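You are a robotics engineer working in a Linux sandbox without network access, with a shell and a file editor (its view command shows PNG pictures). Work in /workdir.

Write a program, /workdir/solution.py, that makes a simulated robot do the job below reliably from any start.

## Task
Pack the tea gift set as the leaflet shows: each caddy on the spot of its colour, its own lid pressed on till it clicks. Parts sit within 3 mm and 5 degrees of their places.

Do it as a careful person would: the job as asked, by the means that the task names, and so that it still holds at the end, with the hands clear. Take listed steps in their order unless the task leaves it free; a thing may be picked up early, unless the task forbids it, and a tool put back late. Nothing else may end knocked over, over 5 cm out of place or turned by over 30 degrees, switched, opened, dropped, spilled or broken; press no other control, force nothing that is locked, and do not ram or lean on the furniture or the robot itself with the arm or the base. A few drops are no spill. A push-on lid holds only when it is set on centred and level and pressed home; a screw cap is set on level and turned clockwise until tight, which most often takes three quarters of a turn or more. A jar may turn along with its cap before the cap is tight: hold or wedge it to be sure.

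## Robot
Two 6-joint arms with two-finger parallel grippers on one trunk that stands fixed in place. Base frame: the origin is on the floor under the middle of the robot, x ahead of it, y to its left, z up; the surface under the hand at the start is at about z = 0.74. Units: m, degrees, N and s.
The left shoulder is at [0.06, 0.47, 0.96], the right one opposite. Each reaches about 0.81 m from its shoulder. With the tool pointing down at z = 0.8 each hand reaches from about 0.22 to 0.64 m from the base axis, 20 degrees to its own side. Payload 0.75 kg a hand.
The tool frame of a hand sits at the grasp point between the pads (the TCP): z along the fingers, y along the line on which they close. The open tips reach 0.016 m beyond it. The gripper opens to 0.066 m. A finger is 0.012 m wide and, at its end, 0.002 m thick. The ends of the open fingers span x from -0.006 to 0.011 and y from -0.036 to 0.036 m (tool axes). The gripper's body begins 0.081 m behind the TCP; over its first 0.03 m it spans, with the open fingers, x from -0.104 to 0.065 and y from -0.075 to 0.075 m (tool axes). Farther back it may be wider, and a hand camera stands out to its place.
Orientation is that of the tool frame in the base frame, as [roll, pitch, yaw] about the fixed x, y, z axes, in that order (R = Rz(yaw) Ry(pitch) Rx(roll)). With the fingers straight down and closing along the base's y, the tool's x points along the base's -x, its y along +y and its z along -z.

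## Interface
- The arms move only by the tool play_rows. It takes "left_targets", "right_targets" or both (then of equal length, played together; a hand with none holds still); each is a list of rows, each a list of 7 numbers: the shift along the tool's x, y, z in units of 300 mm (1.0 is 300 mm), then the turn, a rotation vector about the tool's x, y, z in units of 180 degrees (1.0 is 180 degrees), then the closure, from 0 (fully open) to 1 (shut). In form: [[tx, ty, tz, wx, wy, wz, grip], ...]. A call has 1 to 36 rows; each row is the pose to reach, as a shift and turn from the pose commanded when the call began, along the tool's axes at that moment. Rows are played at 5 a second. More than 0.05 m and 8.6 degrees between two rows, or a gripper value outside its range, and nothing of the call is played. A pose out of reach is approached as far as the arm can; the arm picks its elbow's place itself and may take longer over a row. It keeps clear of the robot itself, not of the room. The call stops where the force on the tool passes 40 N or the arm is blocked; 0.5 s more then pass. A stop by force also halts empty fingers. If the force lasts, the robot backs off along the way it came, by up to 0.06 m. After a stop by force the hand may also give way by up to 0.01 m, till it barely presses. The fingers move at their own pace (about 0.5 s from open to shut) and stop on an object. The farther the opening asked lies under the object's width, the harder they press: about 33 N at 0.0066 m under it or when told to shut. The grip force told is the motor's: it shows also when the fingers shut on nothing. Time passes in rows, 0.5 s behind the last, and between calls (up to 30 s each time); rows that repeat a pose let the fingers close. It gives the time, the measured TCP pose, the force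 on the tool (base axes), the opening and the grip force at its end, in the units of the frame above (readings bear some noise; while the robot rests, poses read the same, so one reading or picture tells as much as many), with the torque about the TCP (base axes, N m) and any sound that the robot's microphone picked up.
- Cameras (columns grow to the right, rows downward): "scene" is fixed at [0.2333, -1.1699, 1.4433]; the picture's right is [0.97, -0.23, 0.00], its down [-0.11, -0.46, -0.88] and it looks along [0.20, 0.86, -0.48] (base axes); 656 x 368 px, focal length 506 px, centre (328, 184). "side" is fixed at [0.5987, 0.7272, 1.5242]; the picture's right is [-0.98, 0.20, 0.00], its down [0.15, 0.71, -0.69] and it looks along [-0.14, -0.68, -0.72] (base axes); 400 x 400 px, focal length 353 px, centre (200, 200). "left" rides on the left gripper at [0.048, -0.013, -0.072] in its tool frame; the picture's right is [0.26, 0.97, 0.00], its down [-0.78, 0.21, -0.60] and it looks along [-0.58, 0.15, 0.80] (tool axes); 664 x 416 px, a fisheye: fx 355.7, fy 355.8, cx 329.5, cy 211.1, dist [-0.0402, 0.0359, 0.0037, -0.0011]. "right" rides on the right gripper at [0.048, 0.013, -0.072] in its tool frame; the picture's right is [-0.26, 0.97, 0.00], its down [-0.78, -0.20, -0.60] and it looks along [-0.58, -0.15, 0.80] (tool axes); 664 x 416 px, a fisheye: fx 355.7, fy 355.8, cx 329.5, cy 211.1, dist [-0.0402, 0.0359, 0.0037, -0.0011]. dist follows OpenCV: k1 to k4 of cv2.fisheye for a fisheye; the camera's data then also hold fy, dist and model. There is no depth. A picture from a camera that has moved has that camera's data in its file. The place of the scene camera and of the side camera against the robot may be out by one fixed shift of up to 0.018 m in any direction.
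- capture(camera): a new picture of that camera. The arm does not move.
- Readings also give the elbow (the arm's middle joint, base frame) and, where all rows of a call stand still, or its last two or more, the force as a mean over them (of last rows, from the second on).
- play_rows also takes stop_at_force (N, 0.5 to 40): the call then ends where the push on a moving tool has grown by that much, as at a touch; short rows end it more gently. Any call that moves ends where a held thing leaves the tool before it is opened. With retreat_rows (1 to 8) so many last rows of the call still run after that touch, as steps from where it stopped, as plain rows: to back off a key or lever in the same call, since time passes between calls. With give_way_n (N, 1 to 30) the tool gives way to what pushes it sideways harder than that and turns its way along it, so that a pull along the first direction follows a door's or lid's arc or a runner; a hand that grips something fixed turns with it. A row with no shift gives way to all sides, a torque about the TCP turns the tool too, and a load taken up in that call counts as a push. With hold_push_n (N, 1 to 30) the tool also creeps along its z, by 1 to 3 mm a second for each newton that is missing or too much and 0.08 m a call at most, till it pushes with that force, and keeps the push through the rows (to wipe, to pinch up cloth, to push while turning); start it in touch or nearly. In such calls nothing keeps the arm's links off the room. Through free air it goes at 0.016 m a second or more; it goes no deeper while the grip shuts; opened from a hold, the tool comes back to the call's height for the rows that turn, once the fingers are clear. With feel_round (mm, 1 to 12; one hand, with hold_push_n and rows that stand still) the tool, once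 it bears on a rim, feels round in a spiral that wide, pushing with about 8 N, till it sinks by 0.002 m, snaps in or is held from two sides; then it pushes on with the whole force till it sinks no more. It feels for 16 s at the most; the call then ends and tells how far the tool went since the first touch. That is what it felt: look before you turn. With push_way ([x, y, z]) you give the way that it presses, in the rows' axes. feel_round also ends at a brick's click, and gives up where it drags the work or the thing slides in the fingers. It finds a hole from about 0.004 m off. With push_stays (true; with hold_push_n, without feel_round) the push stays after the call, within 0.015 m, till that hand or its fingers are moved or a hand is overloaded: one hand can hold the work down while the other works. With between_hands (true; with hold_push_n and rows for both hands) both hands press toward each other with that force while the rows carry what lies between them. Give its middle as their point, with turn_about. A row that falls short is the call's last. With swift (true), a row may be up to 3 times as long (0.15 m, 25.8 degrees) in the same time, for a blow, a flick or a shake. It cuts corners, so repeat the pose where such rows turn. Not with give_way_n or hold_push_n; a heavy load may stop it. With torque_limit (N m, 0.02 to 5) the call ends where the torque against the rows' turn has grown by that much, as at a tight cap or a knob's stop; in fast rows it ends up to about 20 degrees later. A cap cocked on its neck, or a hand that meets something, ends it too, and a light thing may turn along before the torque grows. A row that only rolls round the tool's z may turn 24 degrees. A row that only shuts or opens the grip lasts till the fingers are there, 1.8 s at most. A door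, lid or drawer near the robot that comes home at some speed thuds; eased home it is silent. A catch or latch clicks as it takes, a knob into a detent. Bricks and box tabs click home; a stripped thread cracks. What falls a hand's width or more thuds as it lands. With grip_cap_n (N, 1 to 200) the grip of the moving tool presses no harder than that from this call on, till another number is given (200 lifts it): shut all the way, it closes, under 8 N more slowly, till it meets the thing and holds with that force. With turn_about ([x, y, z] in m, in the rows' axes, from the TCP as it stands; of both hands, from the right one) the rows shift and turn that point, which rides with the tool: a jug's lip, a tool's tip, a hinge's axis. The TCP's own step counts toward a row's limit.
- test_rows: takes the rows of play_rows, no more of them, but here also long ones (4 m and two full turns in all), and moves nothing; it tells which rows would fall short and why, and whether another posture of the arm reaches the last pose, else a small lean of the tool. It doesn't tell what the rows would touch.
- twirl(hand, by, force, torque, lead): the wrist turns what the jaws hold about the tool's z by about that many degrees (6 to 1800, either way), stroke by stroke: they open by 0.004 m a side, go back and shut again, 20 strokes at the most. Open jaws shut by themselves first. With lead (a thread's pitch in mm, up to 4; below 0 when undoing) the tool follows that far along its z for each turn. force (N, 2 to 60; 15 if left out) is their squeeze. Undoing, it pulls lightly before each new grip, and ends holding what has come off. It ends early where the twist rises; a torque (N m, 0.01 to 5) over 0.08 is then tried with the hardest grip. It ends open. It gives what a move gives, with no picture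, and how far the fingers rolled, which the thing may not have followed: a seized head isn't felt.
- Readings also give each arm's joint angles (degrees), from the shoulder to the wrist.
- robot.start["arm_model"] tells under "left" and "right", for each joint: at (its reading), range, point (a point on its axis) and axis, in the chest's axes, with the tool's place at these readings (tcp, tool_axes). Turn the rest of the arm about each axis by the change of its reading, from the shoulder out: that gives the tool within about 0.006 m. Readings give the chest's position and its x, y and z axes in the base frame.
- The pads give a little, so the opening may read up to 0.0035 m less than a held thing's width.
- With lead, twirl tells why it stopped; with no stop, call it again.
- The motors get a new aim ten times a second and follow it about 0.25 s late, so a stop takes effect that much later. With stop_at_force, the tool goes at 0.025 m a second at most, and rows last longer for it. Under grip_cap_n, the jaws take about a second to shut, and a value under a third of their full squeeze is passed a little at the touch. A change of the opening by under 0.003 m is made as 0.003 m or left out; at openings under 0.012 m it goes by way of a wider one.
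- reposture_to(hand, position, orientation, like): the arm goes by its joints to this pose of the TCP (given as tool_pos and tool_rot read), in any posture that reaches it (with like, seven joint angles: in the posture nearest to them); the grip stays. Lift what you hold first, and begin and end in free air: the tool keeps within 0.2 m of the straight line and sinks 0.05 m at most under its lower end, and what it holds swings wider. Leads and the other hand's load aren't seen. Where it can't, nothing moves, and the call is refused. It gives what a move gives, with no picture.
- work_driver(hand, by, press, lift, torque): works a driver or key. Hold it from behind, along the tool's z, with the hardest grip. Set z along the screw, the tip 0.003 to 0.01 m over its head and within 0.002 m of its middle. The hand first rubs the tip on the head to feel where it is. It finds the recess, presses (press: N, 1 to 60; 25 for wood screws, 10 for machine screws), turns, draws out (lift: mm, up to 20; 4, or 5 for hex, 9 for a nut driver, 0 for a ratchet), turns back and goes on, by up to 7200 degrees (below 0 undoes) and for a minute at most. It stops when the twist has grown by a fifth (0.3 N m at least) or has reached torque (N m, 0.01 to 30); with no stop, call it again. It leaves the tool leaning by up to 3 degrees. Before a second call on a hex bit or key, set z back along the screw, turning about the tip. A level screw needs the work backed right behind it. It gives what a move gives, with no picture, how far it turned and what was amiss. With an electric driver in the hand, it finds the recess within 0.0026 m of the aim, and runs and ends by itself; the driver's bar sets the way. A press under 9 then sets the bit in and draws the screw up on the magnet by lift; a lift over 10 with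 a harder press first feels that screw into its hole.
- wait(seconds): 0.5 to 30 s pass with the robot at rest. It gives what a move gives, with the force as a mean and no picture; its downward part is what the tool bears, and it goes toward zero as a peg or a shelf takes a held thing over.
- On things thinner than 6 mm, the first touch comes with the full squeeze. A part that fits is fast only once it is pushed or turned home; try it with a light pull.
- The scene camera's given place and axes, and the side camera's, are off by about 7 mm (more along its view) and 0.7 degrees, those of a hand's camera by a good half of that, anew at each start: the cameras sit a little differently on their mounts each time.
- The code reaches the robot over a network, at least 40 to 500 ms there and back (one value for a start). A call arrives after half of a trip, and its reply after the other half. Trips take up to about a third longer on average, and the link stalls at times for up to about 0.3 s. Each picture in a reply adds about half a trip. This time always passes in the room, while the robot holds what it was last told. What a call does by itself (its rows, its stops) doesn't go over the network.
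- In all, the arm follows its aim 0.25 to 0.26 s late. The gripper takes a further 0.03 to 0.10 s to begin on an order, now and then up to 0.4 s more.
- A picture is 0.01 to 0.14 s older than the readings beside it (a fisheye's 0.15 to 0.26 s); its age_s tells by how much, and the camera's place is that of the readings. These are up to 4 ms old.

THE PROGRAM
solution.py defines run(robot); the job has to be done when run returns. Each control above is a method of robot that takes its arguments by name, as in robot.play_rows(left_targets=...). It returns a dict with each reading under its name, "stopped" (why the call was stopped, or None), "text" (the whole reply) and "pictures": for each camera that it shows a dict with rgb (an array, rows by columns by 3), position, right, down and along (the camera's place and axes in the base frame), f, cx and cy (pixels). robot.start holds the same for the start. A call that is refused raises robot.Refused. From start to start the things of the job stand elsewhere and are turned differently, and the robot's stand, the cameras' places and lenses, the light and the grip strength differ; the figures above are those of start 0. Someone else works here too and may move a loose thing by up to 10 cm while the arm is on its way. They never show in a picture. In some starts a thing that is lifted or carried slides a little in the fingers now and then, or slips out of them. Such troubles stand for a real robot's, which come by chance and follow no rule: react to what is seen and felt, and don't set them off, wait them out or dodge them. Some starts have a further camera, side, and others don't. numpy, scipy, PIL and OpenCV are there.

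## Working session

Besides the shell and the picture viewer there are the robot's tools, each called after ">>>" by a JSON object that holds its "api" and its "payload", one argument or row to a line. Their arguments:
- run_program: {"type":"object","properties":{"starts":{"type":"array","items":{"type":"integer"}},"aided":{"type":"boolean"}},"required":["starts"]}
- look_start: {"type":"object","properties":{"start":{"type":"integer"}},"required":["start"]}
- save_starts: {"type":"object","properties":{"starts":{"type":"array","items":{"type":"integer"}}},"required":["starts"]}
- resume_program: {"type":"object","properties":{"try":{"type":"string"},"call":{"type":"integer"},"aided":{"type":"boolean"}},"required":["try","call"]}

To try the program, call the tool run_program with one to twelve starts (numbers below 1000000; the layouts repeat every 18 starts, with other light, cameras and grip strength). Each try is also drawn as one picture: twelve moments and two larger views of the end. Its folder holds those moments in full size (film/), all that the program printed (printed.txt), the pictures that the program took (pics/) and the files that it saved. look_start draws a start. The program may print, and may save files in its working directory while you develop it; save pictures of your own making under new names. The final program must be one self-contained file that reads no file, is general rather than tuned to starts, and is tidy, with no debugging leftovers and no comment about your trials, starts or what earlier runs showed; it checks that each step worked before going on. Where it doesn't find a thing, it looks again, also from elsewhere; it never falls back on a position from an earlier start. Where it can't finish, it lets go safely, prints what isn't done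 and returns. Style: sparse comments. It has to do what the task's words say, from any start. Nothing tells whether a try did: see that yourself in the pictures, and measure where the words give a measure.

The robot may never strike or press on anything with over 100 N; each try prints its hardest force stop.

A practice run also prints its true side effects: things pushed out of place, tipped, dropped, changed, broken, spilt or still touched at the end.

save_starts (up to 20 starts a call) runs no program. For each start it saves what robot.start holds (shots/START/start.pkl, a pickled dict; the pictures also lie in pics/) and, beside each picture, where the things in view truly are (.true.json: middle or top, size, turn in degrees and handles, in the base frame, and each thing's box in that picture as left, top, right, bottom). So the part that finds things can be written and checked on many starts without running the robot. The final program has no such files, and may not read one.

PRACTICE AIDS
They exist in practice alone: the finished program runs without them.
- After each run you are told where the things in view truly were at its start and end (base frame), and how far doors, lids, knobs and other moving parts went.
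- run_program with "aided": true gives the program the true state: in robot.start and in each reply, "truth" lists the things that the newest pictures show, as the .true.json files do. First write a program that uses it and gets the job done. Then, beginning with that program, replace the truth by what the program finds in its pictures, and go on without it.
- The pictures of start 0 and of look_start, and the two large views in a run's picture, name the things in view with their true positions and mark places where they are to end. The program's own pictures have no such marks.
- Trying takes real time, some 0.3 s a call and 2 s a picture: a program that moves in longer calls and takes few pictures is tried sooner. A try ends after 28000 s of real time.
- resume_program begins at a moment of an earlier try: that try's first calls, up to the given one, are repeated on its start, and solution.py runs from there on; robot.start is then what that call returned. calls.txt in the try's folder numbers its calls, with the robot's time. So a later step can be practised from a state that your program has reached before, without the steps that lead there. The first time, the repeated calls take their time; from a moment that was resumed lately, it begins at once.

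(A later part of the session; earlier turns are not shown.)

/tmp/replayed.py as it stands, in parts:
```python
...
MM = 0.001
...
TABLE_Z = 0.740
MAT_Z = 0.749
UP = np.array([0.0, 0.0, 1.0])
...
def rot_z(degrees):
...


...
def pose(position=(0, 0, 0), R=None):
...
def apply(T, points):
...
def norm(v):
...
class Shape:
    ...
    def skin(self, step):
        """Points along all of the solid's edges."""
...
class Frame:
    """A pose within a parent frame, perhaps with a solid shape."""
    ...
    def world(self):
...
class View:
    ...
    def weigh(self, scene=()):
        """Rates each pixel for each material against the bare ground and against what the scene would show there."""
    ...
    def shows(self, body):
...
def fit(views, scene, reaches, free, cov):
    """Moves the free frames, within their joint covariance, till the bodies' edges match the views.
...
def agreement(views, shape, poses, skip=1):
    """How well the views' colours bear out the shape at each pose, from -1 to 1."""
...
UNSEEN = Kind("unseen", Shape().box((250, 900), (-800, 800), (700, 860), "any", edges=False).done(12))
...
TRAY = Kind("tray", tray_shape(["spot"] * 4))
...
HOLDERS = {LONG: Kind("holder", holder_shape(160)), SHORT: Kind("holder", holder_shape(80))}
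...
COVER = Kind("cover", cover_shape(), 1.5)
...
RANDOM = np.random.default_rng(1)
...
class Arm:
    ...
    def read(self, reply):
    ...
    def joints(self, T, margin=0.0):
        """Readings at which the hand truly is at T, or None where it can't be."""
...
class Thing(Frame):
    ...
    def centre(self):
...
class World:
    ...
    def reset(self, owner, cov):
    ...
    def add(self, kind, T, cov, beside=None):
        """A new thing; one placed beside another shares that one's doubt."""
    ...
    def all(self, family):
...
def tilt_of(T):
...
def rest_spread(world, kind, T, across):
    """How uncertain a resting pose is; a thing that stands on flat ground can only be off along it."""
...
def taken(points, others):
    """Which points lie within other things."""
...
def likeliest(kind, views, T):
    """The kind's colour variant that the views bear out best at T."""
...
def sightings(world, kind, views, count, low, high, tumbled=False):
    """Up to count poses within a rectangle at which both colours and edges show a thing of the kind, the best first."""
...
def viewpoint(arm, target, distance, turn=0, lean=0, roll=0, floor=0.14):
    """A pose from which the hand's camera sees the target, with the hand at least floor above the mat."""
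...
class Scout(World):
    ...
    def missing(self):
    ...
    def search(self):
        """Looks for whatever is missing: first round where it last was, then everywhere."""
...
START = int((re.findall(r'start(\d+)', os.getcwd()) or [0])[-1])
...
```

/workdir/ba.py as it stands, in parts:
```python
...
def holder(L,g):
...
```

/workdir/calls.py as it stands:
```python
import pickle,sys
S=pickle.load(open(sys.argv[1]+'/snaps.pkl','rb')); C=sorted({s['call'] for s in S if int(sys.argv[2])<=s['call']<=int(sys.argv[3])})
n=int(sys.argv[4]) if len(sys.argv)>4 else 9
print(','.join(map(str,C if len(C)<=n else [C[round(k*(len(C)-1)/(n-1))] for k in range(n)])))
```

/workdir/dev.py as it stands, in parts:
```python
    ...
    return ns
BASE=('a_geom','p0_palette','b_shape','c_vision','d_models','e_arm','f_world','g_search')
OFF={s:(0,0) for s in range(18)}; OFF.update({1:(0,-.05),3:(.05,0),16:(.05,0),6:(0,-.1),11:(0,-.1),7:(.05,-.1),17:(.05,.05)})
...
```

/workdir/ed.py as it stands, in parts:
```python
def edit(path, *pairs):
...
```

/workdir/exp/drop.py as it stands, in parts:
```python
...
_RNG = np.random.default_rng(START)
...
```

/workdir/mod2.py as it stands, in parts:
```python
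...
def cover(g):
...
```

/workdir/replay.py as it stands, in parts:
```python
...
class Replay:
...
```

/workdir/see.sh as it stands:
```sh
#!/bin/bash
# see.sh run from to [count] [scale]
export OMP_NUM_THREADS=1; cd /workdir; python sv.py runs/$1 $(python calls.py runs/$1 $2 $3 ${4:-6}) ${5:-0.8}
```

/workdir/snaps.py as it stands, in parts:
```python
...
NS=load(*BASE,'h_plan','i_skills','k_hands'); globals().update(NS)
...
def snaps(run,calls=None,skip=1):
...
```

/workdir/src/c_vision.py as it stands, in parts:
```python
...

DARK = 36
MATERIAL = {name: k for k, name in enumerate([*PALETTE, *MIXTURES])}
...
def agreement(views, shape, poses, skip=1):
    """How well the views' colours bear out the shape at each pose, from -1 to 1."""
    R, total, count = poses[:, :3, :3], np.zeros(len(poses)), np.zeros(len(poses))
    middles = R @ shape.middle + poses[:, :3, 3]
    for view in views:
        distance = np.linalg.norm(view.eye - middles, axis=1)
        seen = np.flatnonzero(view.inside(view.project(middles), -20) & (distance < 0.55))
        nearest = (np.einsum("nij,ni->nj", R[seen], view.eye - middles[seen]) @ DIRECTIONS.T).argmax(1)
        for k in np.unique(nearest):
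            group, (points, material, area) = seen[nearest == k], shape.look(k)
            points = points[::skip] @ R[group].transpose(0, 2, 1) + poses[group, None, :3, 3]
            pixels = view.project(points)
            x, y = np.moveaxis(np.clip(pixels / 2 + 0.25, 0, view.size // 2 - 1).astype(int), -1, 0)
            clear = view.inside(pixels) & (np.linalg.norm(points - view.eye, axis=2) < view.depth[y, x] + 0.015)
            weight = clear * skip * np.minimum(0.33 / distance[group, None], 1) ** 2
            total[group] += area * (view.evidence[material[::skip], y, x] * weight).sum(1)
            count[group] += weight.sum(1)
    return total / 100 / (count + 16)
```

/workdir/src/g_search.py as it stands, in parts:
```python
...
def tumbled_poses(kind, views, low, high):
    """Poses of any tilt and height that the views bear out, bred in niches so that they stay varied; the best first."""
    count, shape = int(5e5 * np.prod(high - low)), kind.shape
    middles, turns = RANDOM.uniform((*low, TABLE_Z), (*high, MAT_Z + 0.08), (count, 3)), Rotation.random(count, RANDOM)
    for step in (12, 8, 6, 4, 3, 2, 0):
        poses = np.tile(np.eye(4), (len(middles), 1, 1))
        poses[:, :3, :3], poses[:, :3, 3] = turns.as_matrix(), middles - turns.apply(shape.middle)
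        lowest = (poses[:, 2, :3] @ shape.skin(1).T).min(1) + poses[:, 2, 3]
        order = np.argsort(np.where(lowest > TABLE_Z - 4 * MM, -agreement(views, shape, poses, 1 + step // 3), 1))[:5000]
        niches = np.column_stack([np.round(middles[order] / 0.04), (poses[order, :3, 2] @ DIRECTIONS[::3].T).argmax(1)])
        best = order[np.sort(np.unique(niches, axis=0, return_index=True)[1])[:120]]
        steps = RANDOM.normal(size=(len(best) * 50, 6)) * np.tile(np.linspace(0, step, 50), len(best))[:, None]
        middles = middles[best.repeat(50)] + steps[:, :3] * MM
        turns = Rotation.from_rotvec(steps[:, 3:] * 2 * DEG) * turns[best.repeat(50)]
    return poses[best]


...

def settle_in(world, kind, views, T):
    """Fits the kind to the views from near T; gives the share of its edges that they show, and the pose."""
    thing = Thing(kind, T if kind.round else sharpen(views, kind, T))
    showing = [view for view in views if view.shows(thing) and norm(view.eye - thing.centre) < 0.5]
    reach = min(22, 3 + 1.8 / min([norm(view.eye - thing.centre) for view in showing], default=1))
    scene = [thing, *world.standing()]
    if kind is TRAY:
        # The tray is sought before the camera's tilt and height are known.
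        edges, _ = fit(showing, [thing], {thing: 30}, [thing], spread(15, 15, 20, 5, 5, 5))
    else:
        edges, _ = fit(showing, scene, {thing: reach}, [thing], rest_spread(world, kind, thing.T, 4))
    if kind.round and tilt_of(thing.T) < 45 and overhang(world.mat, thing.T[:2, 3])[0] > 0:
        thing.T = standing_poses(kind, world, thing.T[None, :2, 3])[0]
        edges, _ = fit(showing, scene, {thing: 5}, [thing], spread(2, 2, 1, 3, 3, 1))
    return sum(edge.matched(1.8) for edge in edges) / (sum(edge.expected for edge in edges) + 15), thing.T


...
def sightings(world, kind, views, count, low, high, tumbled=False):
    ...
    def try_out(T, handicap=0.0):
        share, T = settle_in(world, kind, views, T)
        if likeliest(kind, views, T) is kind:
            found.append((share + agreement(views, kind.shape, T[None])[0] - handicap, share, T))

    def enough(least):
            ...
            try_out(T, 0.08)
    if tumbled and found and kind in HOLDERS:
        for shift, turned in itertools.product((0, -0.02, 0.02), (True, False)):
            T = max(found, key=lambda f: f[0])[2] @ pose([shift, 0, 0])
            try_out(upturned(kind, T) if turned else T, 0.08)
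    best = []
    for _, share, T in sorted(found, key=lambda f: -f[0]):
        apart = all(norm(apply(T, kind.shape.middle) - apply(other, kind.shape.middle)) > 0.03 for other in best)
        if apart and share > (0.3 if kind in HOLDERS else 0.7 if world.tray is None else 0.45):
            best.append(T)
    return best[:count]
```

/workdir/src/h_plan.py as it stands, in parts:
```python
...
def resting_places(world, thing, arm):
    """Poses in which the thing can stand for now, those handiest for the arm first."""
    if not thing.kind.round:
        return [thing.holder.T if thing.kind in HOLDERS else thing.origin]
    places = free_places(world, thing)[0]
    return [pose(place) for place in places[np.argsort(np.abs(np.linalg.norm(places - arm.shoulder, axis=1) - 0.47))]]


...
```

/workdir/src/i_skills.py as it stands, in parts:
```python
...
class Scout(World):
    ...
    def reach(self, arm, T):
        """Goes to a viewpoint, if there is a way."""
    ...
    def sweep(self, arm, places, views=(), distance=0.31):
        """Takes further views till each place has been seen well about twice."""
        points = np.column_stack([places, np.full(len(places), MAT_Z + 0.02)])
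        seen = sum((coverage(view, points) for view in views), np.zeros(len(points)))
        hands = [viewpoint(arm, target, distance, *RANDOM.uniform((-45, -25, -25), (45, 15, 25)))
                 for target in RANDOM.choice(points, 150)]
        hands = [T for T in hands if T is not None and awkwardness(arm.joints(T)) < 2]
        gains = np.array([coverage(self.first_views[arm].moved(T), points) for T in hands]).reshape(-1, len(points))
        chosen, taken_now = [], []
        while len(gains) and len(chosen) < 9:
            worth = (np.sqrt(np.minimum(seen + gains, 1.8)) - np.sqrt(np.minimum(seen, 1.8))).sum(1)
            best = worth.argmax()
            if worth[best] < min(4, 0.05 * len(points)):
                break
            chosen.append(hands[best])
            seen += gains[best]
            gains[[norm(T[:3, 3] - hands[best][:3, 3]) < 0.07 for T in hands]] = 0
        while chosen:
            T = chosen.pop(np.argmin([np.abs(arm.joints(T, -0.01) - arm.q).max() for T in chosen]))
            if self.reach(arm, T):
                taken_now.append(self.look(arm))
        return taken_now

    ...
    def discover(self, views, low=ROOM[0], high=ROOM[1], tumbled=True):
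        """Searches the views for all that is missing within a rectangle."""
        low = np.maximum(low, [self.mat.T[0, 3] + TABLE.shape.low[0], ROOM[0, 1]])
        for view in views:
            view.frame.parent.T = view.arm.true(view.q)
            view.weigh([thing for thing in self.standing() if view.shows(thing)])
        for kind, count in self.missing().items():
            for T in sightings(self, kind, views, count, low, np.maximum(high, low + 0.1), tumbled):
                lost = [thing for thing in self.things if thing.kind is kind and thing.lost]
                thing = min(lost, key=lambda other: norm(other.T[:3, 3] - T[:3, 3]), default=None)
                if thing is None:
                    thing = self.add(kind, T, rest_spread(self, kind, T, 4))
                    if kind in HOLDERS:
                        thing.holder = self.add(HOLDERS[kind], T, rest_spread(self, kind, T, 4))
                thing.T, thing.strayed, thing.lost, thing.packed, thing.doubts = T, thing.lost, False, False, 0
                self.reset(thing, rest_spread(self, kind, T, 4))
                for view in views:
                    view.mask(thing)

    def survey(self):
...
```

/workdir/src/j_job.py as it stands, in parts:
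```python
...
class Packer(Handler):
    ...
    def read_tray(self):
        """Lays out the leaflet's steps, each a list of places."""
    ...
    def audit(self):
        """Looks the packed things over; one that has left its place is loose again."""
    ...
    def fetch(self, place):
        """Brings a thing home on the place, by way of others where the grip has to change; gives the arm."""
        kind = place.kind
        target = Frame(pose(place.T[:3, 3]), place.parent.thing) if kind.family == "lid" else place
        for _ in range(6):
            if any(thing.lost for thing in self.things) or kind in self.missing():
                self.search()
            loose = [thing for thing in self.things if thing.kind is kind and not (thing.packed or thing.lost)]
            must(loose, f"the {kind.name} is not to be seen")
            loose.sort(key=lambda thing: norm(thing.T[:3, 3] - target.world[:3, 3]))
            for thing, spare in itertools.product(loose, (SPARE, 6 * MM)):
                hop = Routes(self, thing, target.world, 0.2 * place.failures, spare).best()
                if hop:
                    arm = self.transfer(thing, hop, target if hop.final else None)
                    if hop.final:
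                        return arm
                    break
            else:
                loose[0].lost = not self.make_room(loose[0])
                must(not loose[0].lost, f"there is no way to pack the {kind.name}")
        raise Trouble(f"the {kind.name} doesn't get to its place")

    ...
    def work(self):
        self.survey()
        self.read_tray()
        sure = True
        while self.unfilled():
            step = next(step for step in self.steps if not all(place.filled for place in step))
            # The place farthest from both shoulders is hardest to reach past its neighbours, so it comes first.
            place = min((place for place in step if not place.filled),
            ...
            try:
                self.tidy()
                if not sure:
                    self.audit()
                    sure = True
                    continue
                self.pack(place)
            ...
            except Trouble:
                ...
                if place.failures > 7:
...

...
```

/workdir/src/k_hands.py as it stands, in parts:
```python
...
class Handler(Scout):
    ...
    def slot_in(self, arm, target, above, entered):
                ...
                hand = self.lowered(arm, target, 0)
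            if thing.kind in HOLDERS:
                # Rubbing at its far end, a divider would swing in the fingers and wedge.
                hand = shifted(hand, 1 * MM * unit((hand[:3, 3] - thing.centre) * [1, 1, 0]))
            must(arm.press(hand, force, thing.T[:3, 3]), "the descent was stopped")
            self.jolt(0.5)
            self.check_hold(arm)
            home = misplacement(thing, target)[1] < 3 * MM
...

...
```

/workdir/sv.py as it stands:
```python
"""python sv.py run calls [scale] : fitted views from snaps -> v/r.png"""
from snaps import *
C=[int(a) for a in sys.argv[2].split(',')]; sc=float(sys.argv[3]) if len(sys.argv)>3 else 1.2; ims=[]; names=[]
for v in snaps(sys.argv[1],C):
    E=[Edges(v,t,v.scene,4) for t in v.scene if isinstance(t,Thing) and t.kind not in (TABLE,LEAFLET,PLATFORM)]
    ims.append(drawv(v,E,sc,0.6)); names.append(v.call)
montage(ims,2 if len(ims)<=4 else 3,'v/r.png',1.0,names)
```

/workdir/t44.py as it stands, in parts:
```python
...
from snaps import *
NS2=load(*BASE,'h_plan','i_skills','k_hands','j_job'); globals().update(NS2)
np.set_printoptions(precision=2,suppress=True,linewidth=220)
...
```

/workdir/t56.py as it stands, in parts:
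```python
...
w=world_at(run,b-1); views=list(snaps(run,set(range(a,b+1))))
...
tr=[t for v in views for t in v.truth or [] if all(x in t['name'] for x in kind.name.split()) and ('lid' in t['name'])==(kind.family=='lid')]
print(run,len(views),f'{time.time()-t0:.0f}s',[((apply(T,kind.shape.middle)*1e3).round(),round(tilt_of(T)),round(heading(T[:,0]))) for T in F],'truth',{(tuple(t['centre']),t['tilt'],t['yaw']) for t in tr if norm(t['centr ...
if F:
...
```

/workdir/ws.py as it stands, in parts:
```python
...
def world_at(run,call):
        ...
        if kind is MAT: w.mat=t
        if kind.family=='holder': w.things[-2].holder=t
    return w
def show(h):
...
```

```bash
cd /workdir && cat exp/drop.py; cat ed.py; grep -E "DROP|truth|FOUND" runs/026_start954/dev.txt | cut -c1-250 | head -8
```

```text
# ---- dev only: lets go of chosen things in transit, to practise picking them up again
_K = (START // 18) % 10
_RNG = np.random.default_rng(START)
_STEPS = {0: [0], 1: [2, 3], 2: [4], 3: [5], 4: [0, 1, 2], 5: [0, 1, 4], 6: [0, 1], 7: [2, 3], 8: [4]}.get(_K, range(6))
_PLAN = {0: {'long divider': [0]}, 6: {'short divider': [0, 2]},  1: {'lid': [0, 2, 4], 'caddy': [2]}, 2: {'cup': [0, 3, 6]}, 3: {'cover': [0, 2]},
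         4: {'caddy': [0, 2, 5]}, 5: {'cup': [0, 3]}}.get(_K, {})
_COUNT, _ARMED = collections.Counter(), []
_FLIP = {7: ['lid'], 8: ['cup']}.get(_K, [])
_grips = grips_for
def grips_for(kind, tumbled=False):
    G = _grips(kind, tumbled)
    for g in G:
        if _FLIP and kind.family == _FLIP[0]: g.cost = abs(180 - tilt_of(g.T) - 47) / 10 + 3 * (g.T[0, 2] < 0)
    return G
def _flip_pose(w, arm):
    P, room = free_places(w, arm.held); P = P[room > .04]; O = []; ob = Obstacles(w.standing()); skin = hand_skin(OPEN)
    for _ in range(120000):
        T = arm.true(_RNG.uniform(LIMITS[:, 0] + .05, LIMITS[:, 1] - .05) * [.5, 1, 1, 1, 1, 1])
        if T[2, 3] < MAT_Z + .16 and tilt_of(T @ arm.held.T) > 112 and np.linalg.norm(P[:, :2] - T[:2, 3], axis=1).min() < .025 and ob.slack(T, *skin) > .01: O.append((T[2, 3] - tilt_of(T @ arm.held.T) / 1000, T))
    say('flip poses', len(O))
    return next((T for _, T in sorted(O, key=lambda o: o[0]) if way_to(arm, T, w.obstacles(arm))), None)
def _trim(w, b, r):
    w.steps = [w.steps[k] for k in _STEPS]
    if _K in (7, 8): w.steps = [[s[START % 4]] for s in w.steps]
wrap(Packer, 'read_tray', after=_trim)
def _arm_drop(w, arm, target, rise):
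    f = arm.held.kind.family
    if _FLIP and f == _FLIP[0]:
        _FLIP.clear()
        T = _flip_pose(w, arm)
        if T is not None:
            w.travel(arm, T); say('DROP flipped', tilt_of(arm.held.world)); arm.jaws(OPEN); arm.jaws(OPEN); must(False, 'dev drop')
    if _COUNT[f] in _PLAN.get(f, []): _ARMED[:] = [arm]
    _COUNT[f] += 1
wrap(Handler, 'carry', before=_arm_drop)
_getattr = Rec.__getattr__
def _dropping(s, n):
    call = _getattr(s, n)
    if n != 'play_rows' or not _ARMED: return call
    def play(**k):
        arm = _ARMED[0]; key = arm.side + '_targets'
        if key not in k or not arm.held: return call(**k)
        _ARMED.clear(); rows = k[key]; r = int(_RNG.integers(5, max(6, min(20, len(rows) - 3))))
        rows = [row[:6] + [closure(arm.width + 0.012) if i >= r else row[6]] for i, row in enumerate(rows[:r + 3])]
        rep = call(**{key: rows}); say('DROP', arm.held.kind.name, 'row', r, 'of', len(k[key]), 'at', (np.array(rep[arm.side + '_tool_pos']) * 1e3).round())
        s.log[-1][2]['stopped'] = 'dev drop'
        return {**rep, 'stopped': 'dev drop'}
    return play
Rec.__getattr__ = _dropping
wrap(Handler, 'hand_over', before=lambda w, g, grips: say('HAND OVER', g.held.kind.name), after=lambda w, b, r, *a: say(' handed over'))
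wrap(Handler, 'set_aside', before=lambda w, a: say('SET ASIDE', a.held.kind.name))
wrap(Packer, 'make_room', before=lambda w, th: say('MAKE ROOM', th.kind.name))
wrap(Scout, 'discover', after=lambda w, b, r, *a, **k: say(' truth', [(t['name'][:9], *np.round(np.array(t['centre']) * 1e3).astype(int).tolist(), t['tilt']) for t in REC.truth or [] if t['tilt'] > 25 and 'lid' in t['name'] or t['tilt'] > 3 and 'div' in t['name'] or t['tilt'] > 25]))
def edit(path, *pairs):
    p='/workdir/src/'+path+'.py' if '/' not in path else '/workdir/'+path; s=open(p).read()
    for a,b in zip(pairs[::2],pairs[1::2]):
        if isinstance(a,tuple):
            i=s.index(a[0]); j=s.index(a[1],i) if a[1] else len(s); s=s[:i]+b+s[j:]; continue
        assert s.count(a)==1,(path,a,s.count(a))
        s=s.replace(a,b)
    open(p,'w').write(s)
[46 105s] FOUND [('cover', 493, -407, 0), ('long div', 490, -217, 0), ('short di', 374, -17, 0), ('short di', 414, -17, 0), ('short di', 334, -18, 0), ('green ca', 518, 431, 1), ('blue cad', 527, 285, 0), ('orange c', 620, 449, 19), ('black ca', 424,
[46 105s]  truth []
[55 150s] DROP cover row 18 of 29 at [526. -41. 997.]
[62 163s] FOUND [] missing ['cover'] 5s
[62 163s]  truth []
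[79 207s] FOUND [] missing ['cover'] 12s
[79 207s]  truth []
[96 258s] FOUND [] missing ['cover'] 14s
```

```bash
cd /workdir && export OMP_NUM_THREADS=1; python - <<'E'
from ed import edit
edit('g_search',
'''    middles, turns = RANDOM.uniform((*low, TABLE_Z), (*high, MAT_Z + 0.08), (count, 3)), Rotation.random(count, RANDOM)
''','''    middles = RANDOM.uniform((*low, TABLE_Z), (*high, MAT_Z + 0.065 + kind.height / 2), (count, 3))
    turns = Rotation.random(count, RANDOM)
    if kind is COVER:
        turns = Rotation.from_rotvec(turns.as_rotvec() * [0.15, 0.15, 1])
''',
'''def settle_in(world, kind, views, T):
''','''def lacks_holder(world, kind, T):
    """Whether a divider at T stands on the mat, as only a holder lets it, and no holder is known there."""
    standing = kind in HOLDERS and tilt_of(T) < 3 and abs(T[2, 3] - MAT_Z) < 3 * MM
    return standing and all(norm(holder.T[:3, 3] - T[:3, 3]) > 0.03 for holder in world.all("holder"))


def settle_in(world, kind, views, T):
''',
'''    scene = [thing, *world.standing()]
    if kind is TRAY:''','''    bodies = [thing, Frame(pose(), thing, HOLDERS[kind].shape)] if lacks_holder(world, kind, T) else [thing]
    scene = bodies + world.standing()
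    if kind is TRAY:''',
'''fit(showing, scene, {thing: reach}, [thing], rest_spread''','''fit(showing, scene, dict.fromkeys(bodies, reach), [thing], rest_spread''',
'''        if likeliest(kind, views, T) is kind:
            found.append((share + agreement(views, kind.shape, T[None])[0] - handicap, share, T))
''','''        colours = agreement(views, kind.shape, T[None])[0]
        if colours > (0.05 if kind in HOLDERS else 0) and likeliest(kind, views, T) is kind:
            found.append((share + colours - handicap, share, T))
''',
'''share > (0.3 if kind in HOLDERS else 0.7 if world.tray is None else 0.45)''','''share > (0.45 if world.tray else 0.7)''')
edit('i_skills',
'''                if thing is None:
                    thing = self.add(kind, T, rest_spread(self, kind, T, 4))
                    if kind in HOLDERS:
                        thing.holder = self.add(HOLDERS[kind], T, rest_spread(self, kind, T, 4))
                thing.T, thing.strayed, thing.lost, thing.packed, thing.doubts = T, thing.lost, False, False, 0
                self.reset(thing, rest_spread(self, kind, T, 4))
''','''                cov = rest_spread(self, kind, T, 4)
                thing = thing or self.add(kind, T, cov)
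                thing.T, thing.strayed, thing.lost, thing.packed, thing.doubts = T, thing.lost, False, False, 0
                self.reset(thing, cov)
                if lacks_holder(self, kind, T):
                    thing.holder = self.add(HOLDERS[kind], T, cov)
''')
E
grep -n "holder" src/*.py | grep -v old_vision | cut -c1-170
```

```text
src/d_models.py:73:def holder_shape(length):
src/d_models.py:75:    return Shape().box(xs, (2.7, 10), (0, 12), "holder").box(xs, (-10, -2.7), (0, 12), "holder").done(5)
src/d_models.py:124:HOLDERS = {LONG: Kind("holder", holder_shape(160)), SHORT: Kind("holder", holder_shape(80))}
src/g_search.py:126:def lacks_holder(world, kind, T):
src/g_search.py:127:    """Whether a divider at T stands on the mat, as only a holder lets it, and no holder is known there."""
src/g_search.py:129:    return standing and all(norm(holder.T[:3, 3] - T[:3, 3]) > 0.03 for holder in world.all("holder"))
src/g_search.py:137:    bodies = [thing, Frame(pose(), thing, HOLDERS[kind].shape)] if lacks_holder(world, kind, T) else [thing]
src/h_plan.py:229:        return [thing.holder.T if thing.kind in HOLDERS else thing.origin]
src/i_skills.py:190:                if lacks_holder(self, kind, T):
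src/i_skills.py:191:                    thing.holder = self.add(HOLDERS[kind], T, cov)
src/p0_palette.py:10:    "holder": (79, 65, 47, 0.38, 0.08, 0.10),
```

```bash
cd /workdir && export OMP_NUM_THREADS=1; python - <<'E'
from ed import edit
edit('i_skills','thing.holder = self.add(HOLDERS[kind], T, cov)','self.add(HOLDERS[kind], T, cov)')
edit('h_plan','''    if not thing.kind.round:
        return [thing.holder.T if thing.kind in HOLDERS else thing.origin]
''','''    if thing.kind in HOLDERS:
        return [holder.T for holder in world.all("holder")
                if holder.kind is HOLDERS[thing.kind] and not taken(holder.centre[None], world.standing(thing))[0]]
    if thing.kind is COVER:
        return [thing.origin]
''')
edit('./ws.py',"        if kind.family=='holder': w.things[-2].holder=t\n","")
E
python t57.py runs/026_start972 runs/023_start212; python t56.py runs/026_start954 56 62 COVER -v | tail -18
```

```text
runs/026_start972
   cover *(493,-407 0.97 0.25)
   long divider *(490,-217 0.94 0.31)
   short divider *(373,-18 0.86 0.20) *(413,-17 0.90 0.19) *(333,-18 0.82 0.17)
   green caddy *(518,431 0.89 0.52)
   blue caddy *(527,284 0.79 0.40)
   orange caddy *(620,449 0.80 0.53)
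   black caddy *(424,381 0.87 0.41)
   green lid *(598,333 0.94 0.46)
   blue lid *(326,344 0.91 0.52)
   orange lid *(357,189 0.82 0.52)
   black lid *(374,113 0.94 0.40)
   cup *(433,211 0.91 0.08) *(527,199 0.89 0.06) *(310,416 0.83 0.06) *(641,242 0.80 0.04)
   missing [] 27s
runs/023_start212
   cover *(542,-379 0.97 0.27)
   long divider *(486,-220 0.95 0.29)
   short divider *(330,-20 0.89 0.21) *(371,-20 0.91 0.17) *(411,-20 0.92 0.18)
   green caddy *(641,275 0.94 0.54)
   blue caddy *(452,211 0.92 0.56)
   orange caddy *(416,452 0.85 0.53)
   black caddy *(368,160 0.94 0.45)
   green lid *(656,419 0.90 0.44)
   blue lid *(538,251 0.83 0.38)
   orange lid *(444,365 0.81 0.32)
   black lid *(311,395 0.90 0.24)
   cup *(361,308 0.93 0.09) *(551,181 0.91 0.08) *(529,451 0.90 0.07) *(453,298 0.91 0.04)
   missing [] 26s
   try [653. -19. 802.] 0 136 0.17 -> [656. -20. 802.] 0 136 share 0.13 agr 0.15
   try [667.  23. 802.] 0 176 0.17 -> [676.  21. 805.] 2 173 share 0.13 agr 0.16
   try [695.  51. 802.] 0 136 0.16 -> [703.  43. 802.] 5 132 share 0.12 agr 0.15
   try [ 695. -145.  802.] 0 72 0.15 -> [ 695. -140.  804.] 4 75 share 0.14 agr 0.15
   try [671.  38. 855.] 85 -11 0.42 -> [677.  35. 859.] 83 -11 share 0.07 agr 0.23
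   try [670.  37. 854.] 86 -9 0.40 -> [672.  39. 860.] 82 -8 share 0.07 agr 0.28
   try [670.  40. 863.] 92 -24 0.38 -> [672.  42. 866.] 91 -24 share 0.09 agr 0.32
   try [706.  54. 843.] 83 -7 0.38 -> [714.  53. 836.] 82 -10 share 0.11 agr 0.31
   try [704.  46. 849.] 82 -10 0.36 -> [716.  45. 847.] 87 -17 share 0.11 agr 0.14
   try [706.  54. 841.] 85 -7 0.36 -> [717.  49. 838.] 84 -11 share 0.14 agr 0.30
   try [677.  39. 862.] 106 -22 0.35 -> [670.  45. 857.] 107 -18 share 0.08 agr 0.37
   try [675.  35. 863.] 70 -3 0.34 -> [671.  33. 868.] 66 -3 share 0.06 agr 0.15
   try [679.  34. 858.] 60 -5 0.34 -> [685.  39. 857.] 56 -7 share 0.17 agr 0.21
   try [674.  33. 863.] 68 0 0.32 -> [674.  38. 861.] 67 0 share 0.11 agr 0.34
   try [705.  62. 842.] 88 -25 0.32 -> [697.  66. 842.] 88 -25 share 0.08 agr 0.35
   try [707.  49. 848.] 71 -20 0.31 -> [720.  43. 852.] 68 -27 share 0.14 agr 0.12
runs/026_start954 3 4s [] truth {((0.535, -0.092, 0.843), 0, 78.0)}
```

```bash
cd /workdir && export OMP_NUM_THREADS=1; ./see.sh 026_start954 56 79 9 0.6; cat > t58.py <<'E'
from ws import *
run,a,b='runs/026_start954',56,62
w=world_at(run,b-1); views=list(snaps(run,set(range(a,b+1))))
for v in views: v.weigh([t for t in w.standing() if v.shows(t)])
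print([(t.kind.name,t.lost,(t.centre*1e3).round()) for t in w.things if t.kind in (COVER,TRAY)])
T=pose([.537,-.091,.789],rot_z(78))
print([agreement([v],COVER.shape,T[None]) for v in views], agreement(views,COVER.shape,T[None]))
s,T2=settle_in(w,COVER,views,T); print(s,T2[:3,3],agreement(views,COVER.shape,T2[None]))
E
python t58.py
```

```text
[('tray', False, array([544., -16., 769.])), ('cover', True, array([529., -31., 944.]))]
[array([0.0732]), array([0.1422]), array([0.217])] [0.1704]
0.9252548131370328 [ 0.5397 -0.0881  0.789 ] [0.2157]
```

View /workdir/v/r.png

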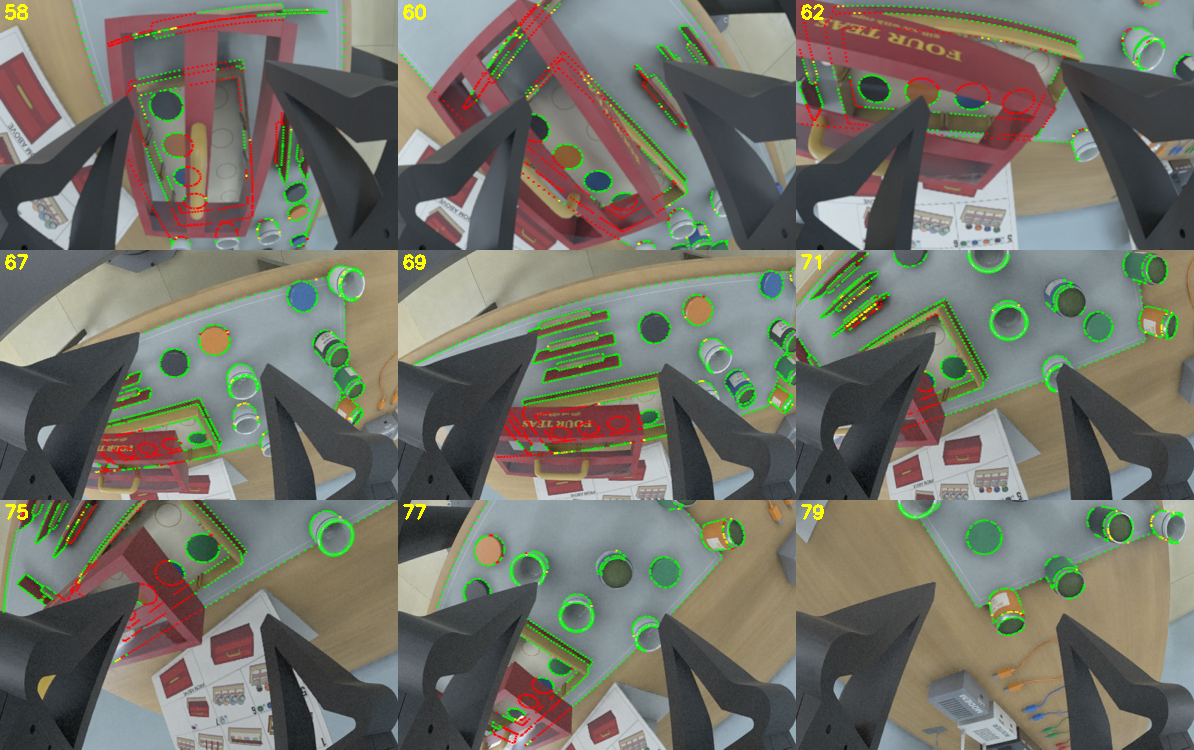

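```bash
cd /workdir && export OMP_NUM_THREADS=1; python - <<'E'
from ed import edit
edit('g_search','''        lowest = (poses[:, 2, :3] @ shape.skin(1).T).min(1) + poses[:, 2, 3]
        order = np.argsort(np.where(lowest > TABLE_Z - 4 * MM, -agreement(views, shape, poses, 1 + step // 3), 1))[:5000]
''','''        possible = (poses[:, 2, :3] @ shape.skin(1).T).min(1) + poses[:, 2, 3] > TABLE_Z - 4 * MM
        possible &= (poses[:, 2, 2] > 0.85) | (kind is not COVER)
        order = np.argsort(np.where(possible, -agreement(views, shape, poses, 1 + step // 3), 1))[:5000]
''')
edit('i_skills','''        self.unseen = [Thing(UNSEEN, pose())]
        self.parked''','''        self.parked''',
'''    def obstacles(self, arm):
''','''    @property
    def headroom(self):
        """A cover that has been dropped may have come to rest on other things."""
        return 0.07 * any(cover.lost for cover in self.all("cover"))

    @property
    def unseen(self):
        """The space in which the cover, the tallest thing, may be while its place isn't known."""
        return [Thing(UNSEEN, pose(self.headroom * UP))] * (COVER in self.missing())

    def obstacles(self, arm):
''',
'''        hands = [viewpoint(arm, target, distance, *RANDOM.uniform((-45, -25, -25), (45, 15, 25)))
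                 for target in RANDOM.choice(points, 150)]
''','''        hands = [viewpoint(arm, target, distance, *RANDOM.uniform((-45, -25, -25), (45, 15, 25)), 0.14 + self.headroom)
                 for target in RANDOM.choice(points, 150)]
''',
'''        self.search()
        self.unseen = []
''','''        self.search()
''',
"(), 0.26),","(), 0.26 + self.headroom),")
E
python t56.py runs/026_start954 56 62 COVER -v | tail -14; python t56.py runs/026_start954 131 136 COVER -v | tail -3;  python t56.py runs/026_start954 188 194 COVER -v | tail -3
```

```text
   try [ 695. -145.  802.] 0 72 0.15 -> [ 695. -140.  804.] 4 75 share 0.14 agr 0.15
   try [710.  -5. 847.] 20 -53 0.29 -> [717.  -6. 849.] 20 -56 share 0.12 agr 0.12
   try [628. -45. 834.] 9 -32 0.27 -> [629. -34. 834.] 7 -30 share 0.12 agr 0.21
   try [704.  19. 863.] 22 119 0.26 -> [708.  21. 859.] 21 123 share 0.12 agr 0.23
   try [688. -33. 806.] 11 -55 0.25 -> [686. -17. 802.] 13 -53 share 0.11 agr 0.19
   try [659.  40. 860.] 21 -38 0.25 -> [663.  42. 857.] 20 -38 share 0.12 agr 0.23
   try [619. -48. 836.] 15 -10 0.25 -> [617. -45. 833.] 16 -8 share 0.18 agr 0.22
   try [658.  39. 857.] 22 -37 0.24 -> [660.  44. 850.] 21 -35 share 0.12 agr 0.22
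   try [672. -71. 837.] 8 -80 0.24 -> [674. -75. 834.] 6 -83 share 0.15 agr 0.04
   try [ 616. -100.  870.] 31 -61 0.24 -> [ 619. -106.  865.] 32 -62 share 0.12 agr 0.18
   try [660.  39. 858.] 22 -38 0.24 -> [665.  46. 854.] 21 -37 share 0.14 agr 0.23
   try [701.  23. 858.] 24 124 0.24 -> [700.  25. 856.] 26 118 share 0.11 agr 0.13
   try [701.  -7. 814.] 6 -58 0.24 -> [695.   7. 813.] 5 -57 share 0.12 agr 0.18
runs/026_start954 3 5s [] truth {((0.535, -0.092, 0.843), 0, 78.0)}
   try [658. -59. 837.] 14 -61 0.33 -> [661. -68. 833.] 15 -63 share 0.15 agr 0.32
   try [ 665. -146.  852.] 19 94 0.33 -> [ 672. -157.  846.] 19 90 share 0.17 agr 0.20
runs/026_start954 3 5s [] truth {((0.535, -0.092, 0.843), 0, 78.0)}
   try [629. -61. 871.] 22 -55 0.37 -> [627. -71. 872.] 22 -56 share 0.19 agr 0.35
   try [ 697. -181.  833.] 15 -69 0.37 -> [ 703. -181.  829.] 16 -67 share 0.16 agr 0.28
runs/026_start954 3 6s [] truth {((0.535, -0.092, 0.843), 0, 78.0)}
```

```bash
cd /workdir && export OMP_NUM_THREADS=1; cat > t59.py <<'E'
"""regression: the first search round each lost thing in recorded aided runs. usage: t59.py glob... [k=expr]"""
from ws import *
import glob
for a in sys.argv[1:]:
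    if '=' in a: exec(a,NS)
ok=n=0
for run in sorted(r for g in sys.argv[1:] if '=' not in g for r in glob.glob('runs/'+g)):
    L=[(int(l[1:].split()[0]),l) for l in open(run+'/dev.txt').read().split('\n') if l.startswith('[')]
    R=Replay(run); seen=0
    for i,(c,l) in enumerate(L):
        if ' FOUND ' not in l or i==0: continue
        prev=[(cc,ll) for cc,ll in L[:i] if ' truth' not in ll][-1]
        if 'FOUND' in prev[1]: continue
        if seen>=4: break
        seen+=1
        w=world_at(run,c-1); views=list(snaps(run,set(range(prev[0]+1,c+1))))
        for v in views: v.weigh([t for t in w.standing() if v.shows(t)])
        for th in [t for t in w.things if t.lost]:
            kind,last=th.kind,th.centre[:2]; t0=time.time()
            F=sightings(w,kind,views,1,last-.17,last+.17,True)
            tr=[t for v in views for t in v.truth or [] if all(x in t['name'] for x in kind.name.split()) and ('lid' in t['name'])==(kind.family=='lid')]
            off=np.array([w.mat.T[0,3]+.055,w.mat.T[1,3],0]); off-=[.54+.05*round((off[0]-.54)/.05),-.02+.05*round((off[1]+.02)/.05),0]
            res='none'
            if F:
                m=apply(F[0],kind.shape.middle)-off; t=min(tr,key=lambda t:norm(m-t['centre']),default=None)
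                res=f"{(m*1e3).round()} tilt {tilt_of(F[0]):.0f} agr {agreement(views,kind.shape,F[0][None])[0]:.2f}"+(f" err {norm(m-t['centre'])*1e3:.0f} true tilt {t['tilt']}" if t else ' no truth')
                ok+=bool(t and norm(m-t['centre'])<.006)
            n+=1; print(run[5:],c,kind.name,len(views),res,f'{time.time()-t0:.0f}s','| was',re.sub(r'.*FOUND| missing.*','',l),flush=True)
print(ok,'of',n)
E
sed -i 's/return total \/ 100 \/ (count + 16)/return total \/ 100 \/ (count + REG)/; s/^DARK = 36/DARK = 36\nREG = 16/' src/c_vision.py
timeout 570 python t59.py '024_*' '026_*' > /tmp/r16.txt; cat /tmp/r16.txt | cut -c1-150
```

```text
024_start919 115 orange caddy 3 [525.  16. 786.] tilt 0 agr 0.30 err 2 true tilt 0 3s | was  [('orange c', 531, 22, 0)]
024_start919 209 blue lid 3 [650.  17. 756.] tilt 1 agr 0.36 err 2 true tilt 180 2s | was  [('blue lid', 657, 23, 0)]
024_start919 224 blue lid 4 [650.  17. 756.] tilt 2 agr 0.26 err 2 true tilt 180 3s | was  [('blue lid', 657, 23, 2)]
024_start919 238 blue lid 4 [650.  18. 757.] tilt 1 agr 0.33 err 3 true tilt 180 0s | was  [('blue lid', 656, 24, 2)]
024_start922 110 orange caddy 3 [575. -52. 786.] tilt 0 agr 0.30 err 1 true tilt 0 0s | was  [('orange c', 569, -52, 0)]
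024_start922 204 blue lid 3 [591. 145. 756.] tilt 0 agr 0.49 err 5 true tilt 10 2s | was  [('blue lid', 586, 145, 0)]
024_start922 239 blue lid 3 [591. 145. 756.] tilt 0 agr 0.48 err 5 true tilt 10 2s | was  [('blue lid', 586, 145, 0)]
024_start922 253 blue lid 3 [591. 145. 756.] tilt 0 agr 0.49 err 5 true tilt 10 2s | was  [('blue lid', 586, 145, 0)]
024_start936 64 cup 3 [500.  16. 780.] tilt 0 agr 0.01 err 1 true tilt 0 0s | was  [('cup', 504, 19, 0)]
024_start936 129 cup 3 [545. 174. 773.] tilt 87 agr 0.17 err 1 true tilt 87 1s | was  [('cup', 548, 177, 87)]
024_start936 153 cup 3 [530. 197. 773.] tilt 88 agr 0.19 err 1 true tilt 87 3s | was  [('cup', 533, 199, 88)]
024_start936 213 cup 3 [319. 400. 772.] tilt 1 agr 0.09 err 4 true tilt 0 0s | was  [('cup', 322, 403, 0)]
024_start940 64 cup 3 [498.  26. 780.] tilt 0 agr 0.01 err 1 true tilt 0 0s | was  [('cup', 493, 25, 0)]
024_start940 121 cup 2 [484. 180. 773.] tilt 87 agr 0.15 err 1 true tilt 87 0s | was  [('cup', 479, 179, 87)]
024_start940 178 cup 2 [ 505. -123.  780.] tilt 0 agr 0.08 err 1 true tilt 0 0s | was  [('cup', 500, -124, 0)]
026_start1026 100 orange lid 3 [330. 258. 756.] tilt 0 agr 0.41 err 2 true tilt 180 2s | was  [('orange l', 333, 260, 0)]
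026_start1028 93 green lid 2 [599. 348. 756.] tilt 0 agr 0.43 err 1 true tilt 180 0s | was  [('green li', 600, 349, 0)]
026_start1031 114 black lid 3 [432. 410. 756.] tilt 0 agr 0.43 no truth 0s | was  [('black li', 440, 406, 0)]
026_start1044 55 cup 3 [574. 163. 772.] tilt 0 agr 0.07 err 1 true tilt 0 0s | was  [('cup', 578, 166, 0)]
026_start1044 74 cup 3 [485. 181. 773.] tilt 88 agr 0.16 err 1 true tilt 87 1s | was  [('cup', 489, 185, 88)]
026_start1046 55 cup 2 [556. 230. 772.] tilt 0 agr 0.09 err 1 true tilt 0 0s | was  [('cup', 557, 232, 0)]
026_start1046 74 cup 3 [ 369. -172.  773.] tilt 86 agr 0.15 err 0 true tilt 87 1s | was  [('cup', 370, -170, 87)]
026_start954 62 cover 3 none 5s | was  []
026_start954 136 cover 3 none 5s | was  []
026_start954 194 cover 3 none 4s | was  []
026_start954 272 cover 3 none 4s | was  []
026_start961 62 cover 3 [ 561. -533.  802.] tilt 0 agr 0.25 err 1 true tilt 0 0s | was  [('cover', 566, -533, 0)]
026_start972 138 short divider 3 none 3s | was  [('short di', 477, -398, 132)]
026_start972 148 short divider 2 none 2s | was  [('short di', 456, -439, 109)]
026_start972 160 short divider 3 none 2s | was  []
026_start972 194 short divider 3 [330. -21. 765.] tilt 0 agr 0.24 err 1 true tilt 0 2s | was  [('short di', 333, -19, 0)]
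026_start995 184 cup 3 [501.  16. 780.] tilt 0 agr 0.03 err 1 true tilt 0 0s | was  [('cup', 510, 12, 0)]
026_start995 209 cup 3 [501.  16. 780.] tilt 0 agr 0.03 err 1 true tilt 0 0s | was  [('cup', 509, 13, 0)]
026_start995 266 cup 3 [592. 155. 772.] tilt 0 agr 0.07 err 2 true tilt 0 0s | was  [('cup', 600, 152, 0)]
26 of 34
```

```bash
cd /workdir && export OMP_NUM_THREADS=1; python - <<'E'
from ed import edit
edit('g_search','if colours > (0.05 if kind in HOLDERS else 0) and likeliest','if (colours > 0.05 or kind not in HOLDERS) and likeliest')
E
for r in 60 150 400; do echo REG $r; python t59.py '026_start954' REG=$r | cut -c1-100; done
```

```text
REG 60
026_start954 62 cover 3 [536. -91. 842.] tilt 0 agr 0.17 err 2 true tilt 0 7s | was  []
026_start954 136 cover 3 none 5s | was  []
026_start954 194 cover 3 none 5s | was  []
026_start954 272 cover 3 [536. -91. 842.] tilt 0 agr 0.16 err 2 true tilt 0 6s | was  []
2 of 4
REG 150
026_start954 62 cover 3 [536. -91. 842.] tilt 0 agr 0.10 err 2 true tilt 0 7s | was  []
026_start954 136 cover 3 [536. -91. 842.] tilt 0 agr 0.12 err 2 true tilt 0 6s | was  []
026_start954 194 cover 3 none 5s | was  []
026_start954 272 cover 3 [536. -91. 842.] tilt 0 agr 0.11 err 2 true tilt 0 6s | was  []
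3 of 4
REG 400
026_start954 62 cover 3 [536. -91. 842.] tilt 0 agr 0.06 err 2 true tilt 0 9s | was  []
026_start954 136 cover 3 [536. -91. 842.] tilt 0 agr 0.06 err 2 true tilt 0 7s | was  []
026_start954 194 cover 3 [536. -91. 842.] tilt 0 agr 0.05 err 2 true tilt 0 5s | was  []
026_start954 272 cover 3 [536. -91. 842.] tilt 0 agr 0.06 err 2 true tilt 0 7s | was  []
4 of 4
```

```bash
cd /workdir && export OMP_NUM_THREADS=1; python - <<'E'
from ed import edit
edit('c_vision','DARK = 36\nREG = 16','DARK = 36','(count + REG)','(count + caution)',
'''def agreement(views, shape, poses, skip=1):
    """How well the views' colours bear out the shape at each pose, from -1 to 1."""''',
'''def agreement(views, shape, poses, skip=1, caution=16):
    """How well the views' colours bear out the shape at each pose, from -1 to 1; caution favours what shows in full."""''')
edit('g_search','agreement(views, shape, poses, 1 + step // 3), 1)','agreement(views, shape, poses, 1 + step // 3, 400), 1)')
E
timeout 570 python t59.py '025_*' '026_start9*' '024_start9[12]*' | cut -c1-150
```

```text
024_start919 115 orange caddy 3 [525.  16. 786.] tilt 0 agr 0.30 err 2 true tilt 0 3s | was  [('orange c', 531, 22, 0)]
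024_start919 209 blue lid 3 [650.  17. 756.] tilt 1 agr 0.36 err 2 true tilt 180 3s | was  [('blue lid', 657, 23, 0)]
024_start919 224 blue lid 4 [650.  17. 756.] tilt 2 agr 0.26 err 2 true tilt 180 3s | was  [('blue lid', 657, 23, 2)]
024_start919 238 blue lid 4 [650.  18. 757.] tilt 1 agr 0.33 err 3 true tilt 180 0s | was  [('blue lid', 656, 24, 2)]
024_start922 110 orange caddy 3 [575. -52. 786.] tilt 0 agr 0.30 err 1 true tilt 0 0s | was  [('orange c', 569, -52, 0)]
024_start922 204 blue lid 3 [591. 145. 756.] tilt 0 agr 0.49 err 5 true tilt 10 2s | was  [('blue lid', 586, 145, 0)]
024_start922 239 blue lid 3 [591. 145. 756.] tilt 0 agr 0.48 err 5 true tilt 10 2s | was  [('blue lid', 586, 145, 0)]
024_start922 253 blue lid 3 [591. 145. 756.] tilt 0 agr 0.49 err 5 true tilt 10 2s | was  [('blue lid', 586, 145, 0)]
025_start1008 97 short divider 3 [464.  -4. 800.] tilt 37 agr 0.24 err 1 true tilt 37 7s | was  [('short di', 466, -2, 37)]
025_start1008 158 short divider 3 [384. -15. 765.] tilt 172 agr 0.14 err 1 true tilt 8 7s | was  [('short di', 387, -13, 8)]
025_start1010 97 short divider 3 [526.  -5. 805.] tilt 0 agr 0.16 err 0 true tilt 0 6s | was  [('short di', 528, -4, 0)]
025_start1010 143 short divider 3 [418. -20. 777.] tilt 0 agr 0.26 err 1 true tilt 0 5s | was  [('short di', 420, -20, 0)]
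025_start1044 55 cup 3 [479. 160. 772.] tilt 0 agr 0.09 err 2 true tilt 0 0s | was  [('cup', 483, 164, 0)]
025_start900 63 long divider 3 [ 537. -120.  805.] tilt 0 agr 0.23 err 1 true tilt 0 8s | was  [('long div', 541, -117, 0)]
025_start902 63 long divider 3 [544. -62. 805.] tilt 0 agr 0.25 err 1 true tilt 0 8s | was  [('long div', 545, -61, 0)]
025_start905 63 long divider 3 [527. -81. 790.] tilt 91 agr 0.53 err 0 true tilt 90 9s | was  [('long div', 536, -84, 91)]
025_start906 63 long divider 3 [ 528. -218.  805.] tilt 0 agr 0.34 err 1 true tilt 0 9s | was  [('long div', 531, -217, 0)]
026_start954 62 cover 3 [536. -91. 842.] tilt 0 agr 0.23 err 2 true tilt 0 7s | was  []
026_start954 136 cover 3 [536. -91. 842.] tilt 0 agr 0.26 err 2 true tilt 0 6s | was  []
026_start954 194 cover 3 none 5s | was  []
026_start954 272 cover 3 [536. -91. 842.] tilt 0 agr 0.22 err 2 true tilt 0 6s | was  []
026_start961 62 cover 3 [ 561. -533.  802.] tilt 0 agr 0.25 err 1 true tilt 0 1s | was  [('cover', 566, -533, 0)]
026_start972 138 short divider 3 none 2s | was  [('short di', 477, -398, 132)]
026_start972 148 short divider 2 none 2s | was  [('short di', 456, -439, 109)]
026_start972 160 short divider 3 none 2s | was  []
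026_start972 194 short divider 3 [330. -21. 765.] tilt 0 agr 0.24 err 1 true tilt 0 2s | was  [('short di', 333, -19, 0)]
026_start995 184 cup 3 [501.  16. 780.] tilt 0 agr 0.03 err 1 true tilt 0 0s | was  [('cup', 510, 12, 0)]
026_start995 209 cup 3 [501.  16. 780.] tilt 0 agr 0.03 err 1 true tilt 0 0s | was  [('cup', 509, 13, 0)]
026_start995 266 cup 3 [592. 155. 772.] tilt 0 agr 0.07 err 2 true tilt 0 0s | was  [('cup', 600, 152, 0)]
25 of 29
```

```bash
cd /workdir && export OMP_NUM_THREADS=1; python - <<'E'
from ed import edit
edit('i_skills',
'''        while chosen:
            T = chosen.pop(np.argmin([np.abs(arm.joints(T, -0.01) - arm.q).max() for T in chosen]))
            if self.reach(arm, T):
''','''        while chosen:
            T, _ = chosen.pop(np.argmin([np.abs(q - arm.q).max() for _, q in chosen]))
            if self.reach(arm, T):
''',
"            chosen.append(hands[best])\n","            chosen.append((hands[best], arm.joints(hands[best])))\n")
edit('j_job',
'''        self.survey()
        self.read_tray()
''','''        try:
            self.survey()
        except Trouble:
            self.survey()
        self.read_tray()
''',
'''                if not sure:
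                    self.audit()
''','''                if not sure:
                    self.search()
                    self.audit()
''',
'''            if any(thing.lost for thing in self.things) or kind in self.missing():
                self.search()
''','''            if kind in self.missing():
                self.search()
''')
edit('exp/drop.py',"_K = (START // 18) % 10\n","_K = (START // 18) % 10 if 900 <= START < 2000 else -1\n",
"4: {'caddy': [0, 2, 5]},","4: {'caddy': [0, 2, 5]}, 9: {'cover': [0]},",
"        rows = [row[:6]","        if _K == 9: r = int(_RNG.integers(len(rows) - 13, len(rows) - 4))\n        rows = [row[:6]")
E
grep -n "lost" src/j_job.py src/k_hands.py src/i_skills.py | cut -c1-190
```

```text
src/j_job.py:53:        thing.lost = thing.share < 0.3
src/j_job.py:106:            loose = [thing for thing in self.things if thing.kind is kind and not (thing.packed or thing.lost)]
src/j_job.py:117:                loose[0].lost = not self.make_room(loose[0])
src/j_job.py:118:                must(not loose[0].lost, f"there is no way to pack the {kind.name}")
src/k_hands.py:35:        """Looks at a loose thing; whatever has gone from its place is marked as lost."""
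src/k_hands.py:45:            other.lost |= near and other.expected > 60 and other.share < 0.15
src/k_hands.py:46:        thing.lost = thing.share < 0.4
src/k_hands.py:47:        must(not any(other.lost for other in self.things if other.expected or other is thing), "something has moved")
src/k_hands.py:143:            tray.lost = tray.share < 0.2
src/k_hands.py:144:            must(not tray.lost, "the tray has moved")
src/k_hands.py:273:                thing.lost = k >= len(targets)
src/k_hands.py:315:        """After a trouble: gives up a lost load, and gets the hand and what it holds into free air."""
src/k_hands.py:318:            thing.T, thing.parent, thing.lost = thing.world, None, True
src/k_hands.py:329:        if self.tray and self.tray.lost:
src/i_skills.py:35:        return 0.07 * any(cover.lost for cover in self.all("cover"))
src/i_skills.py:115:            elif self.tray.lost:
src/i_skills.py:128:                thing.T, thing.lost = move @ thing.T, False
src/i_skills.py:181:        counts = {kind: count - sum(thing.kind is kind and not thing.lost for thing in self.things)
src/i_skills.py:193:                lost = [thing for thing in self.things if thing.kind is kind and thing.lost]
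src/i_skills.py:194:                thing = min(lost, key=lambda other: norm(other.T[:3, 3] - T[:3, 3]), default=None)
src/i_skills.py:197:                thing.T, thing.strayed, thing.lost, thing.packed, thing.doubts = T, thing.lost, False, False, 0
src/i_skills.py:218:            if thing.lost:
```

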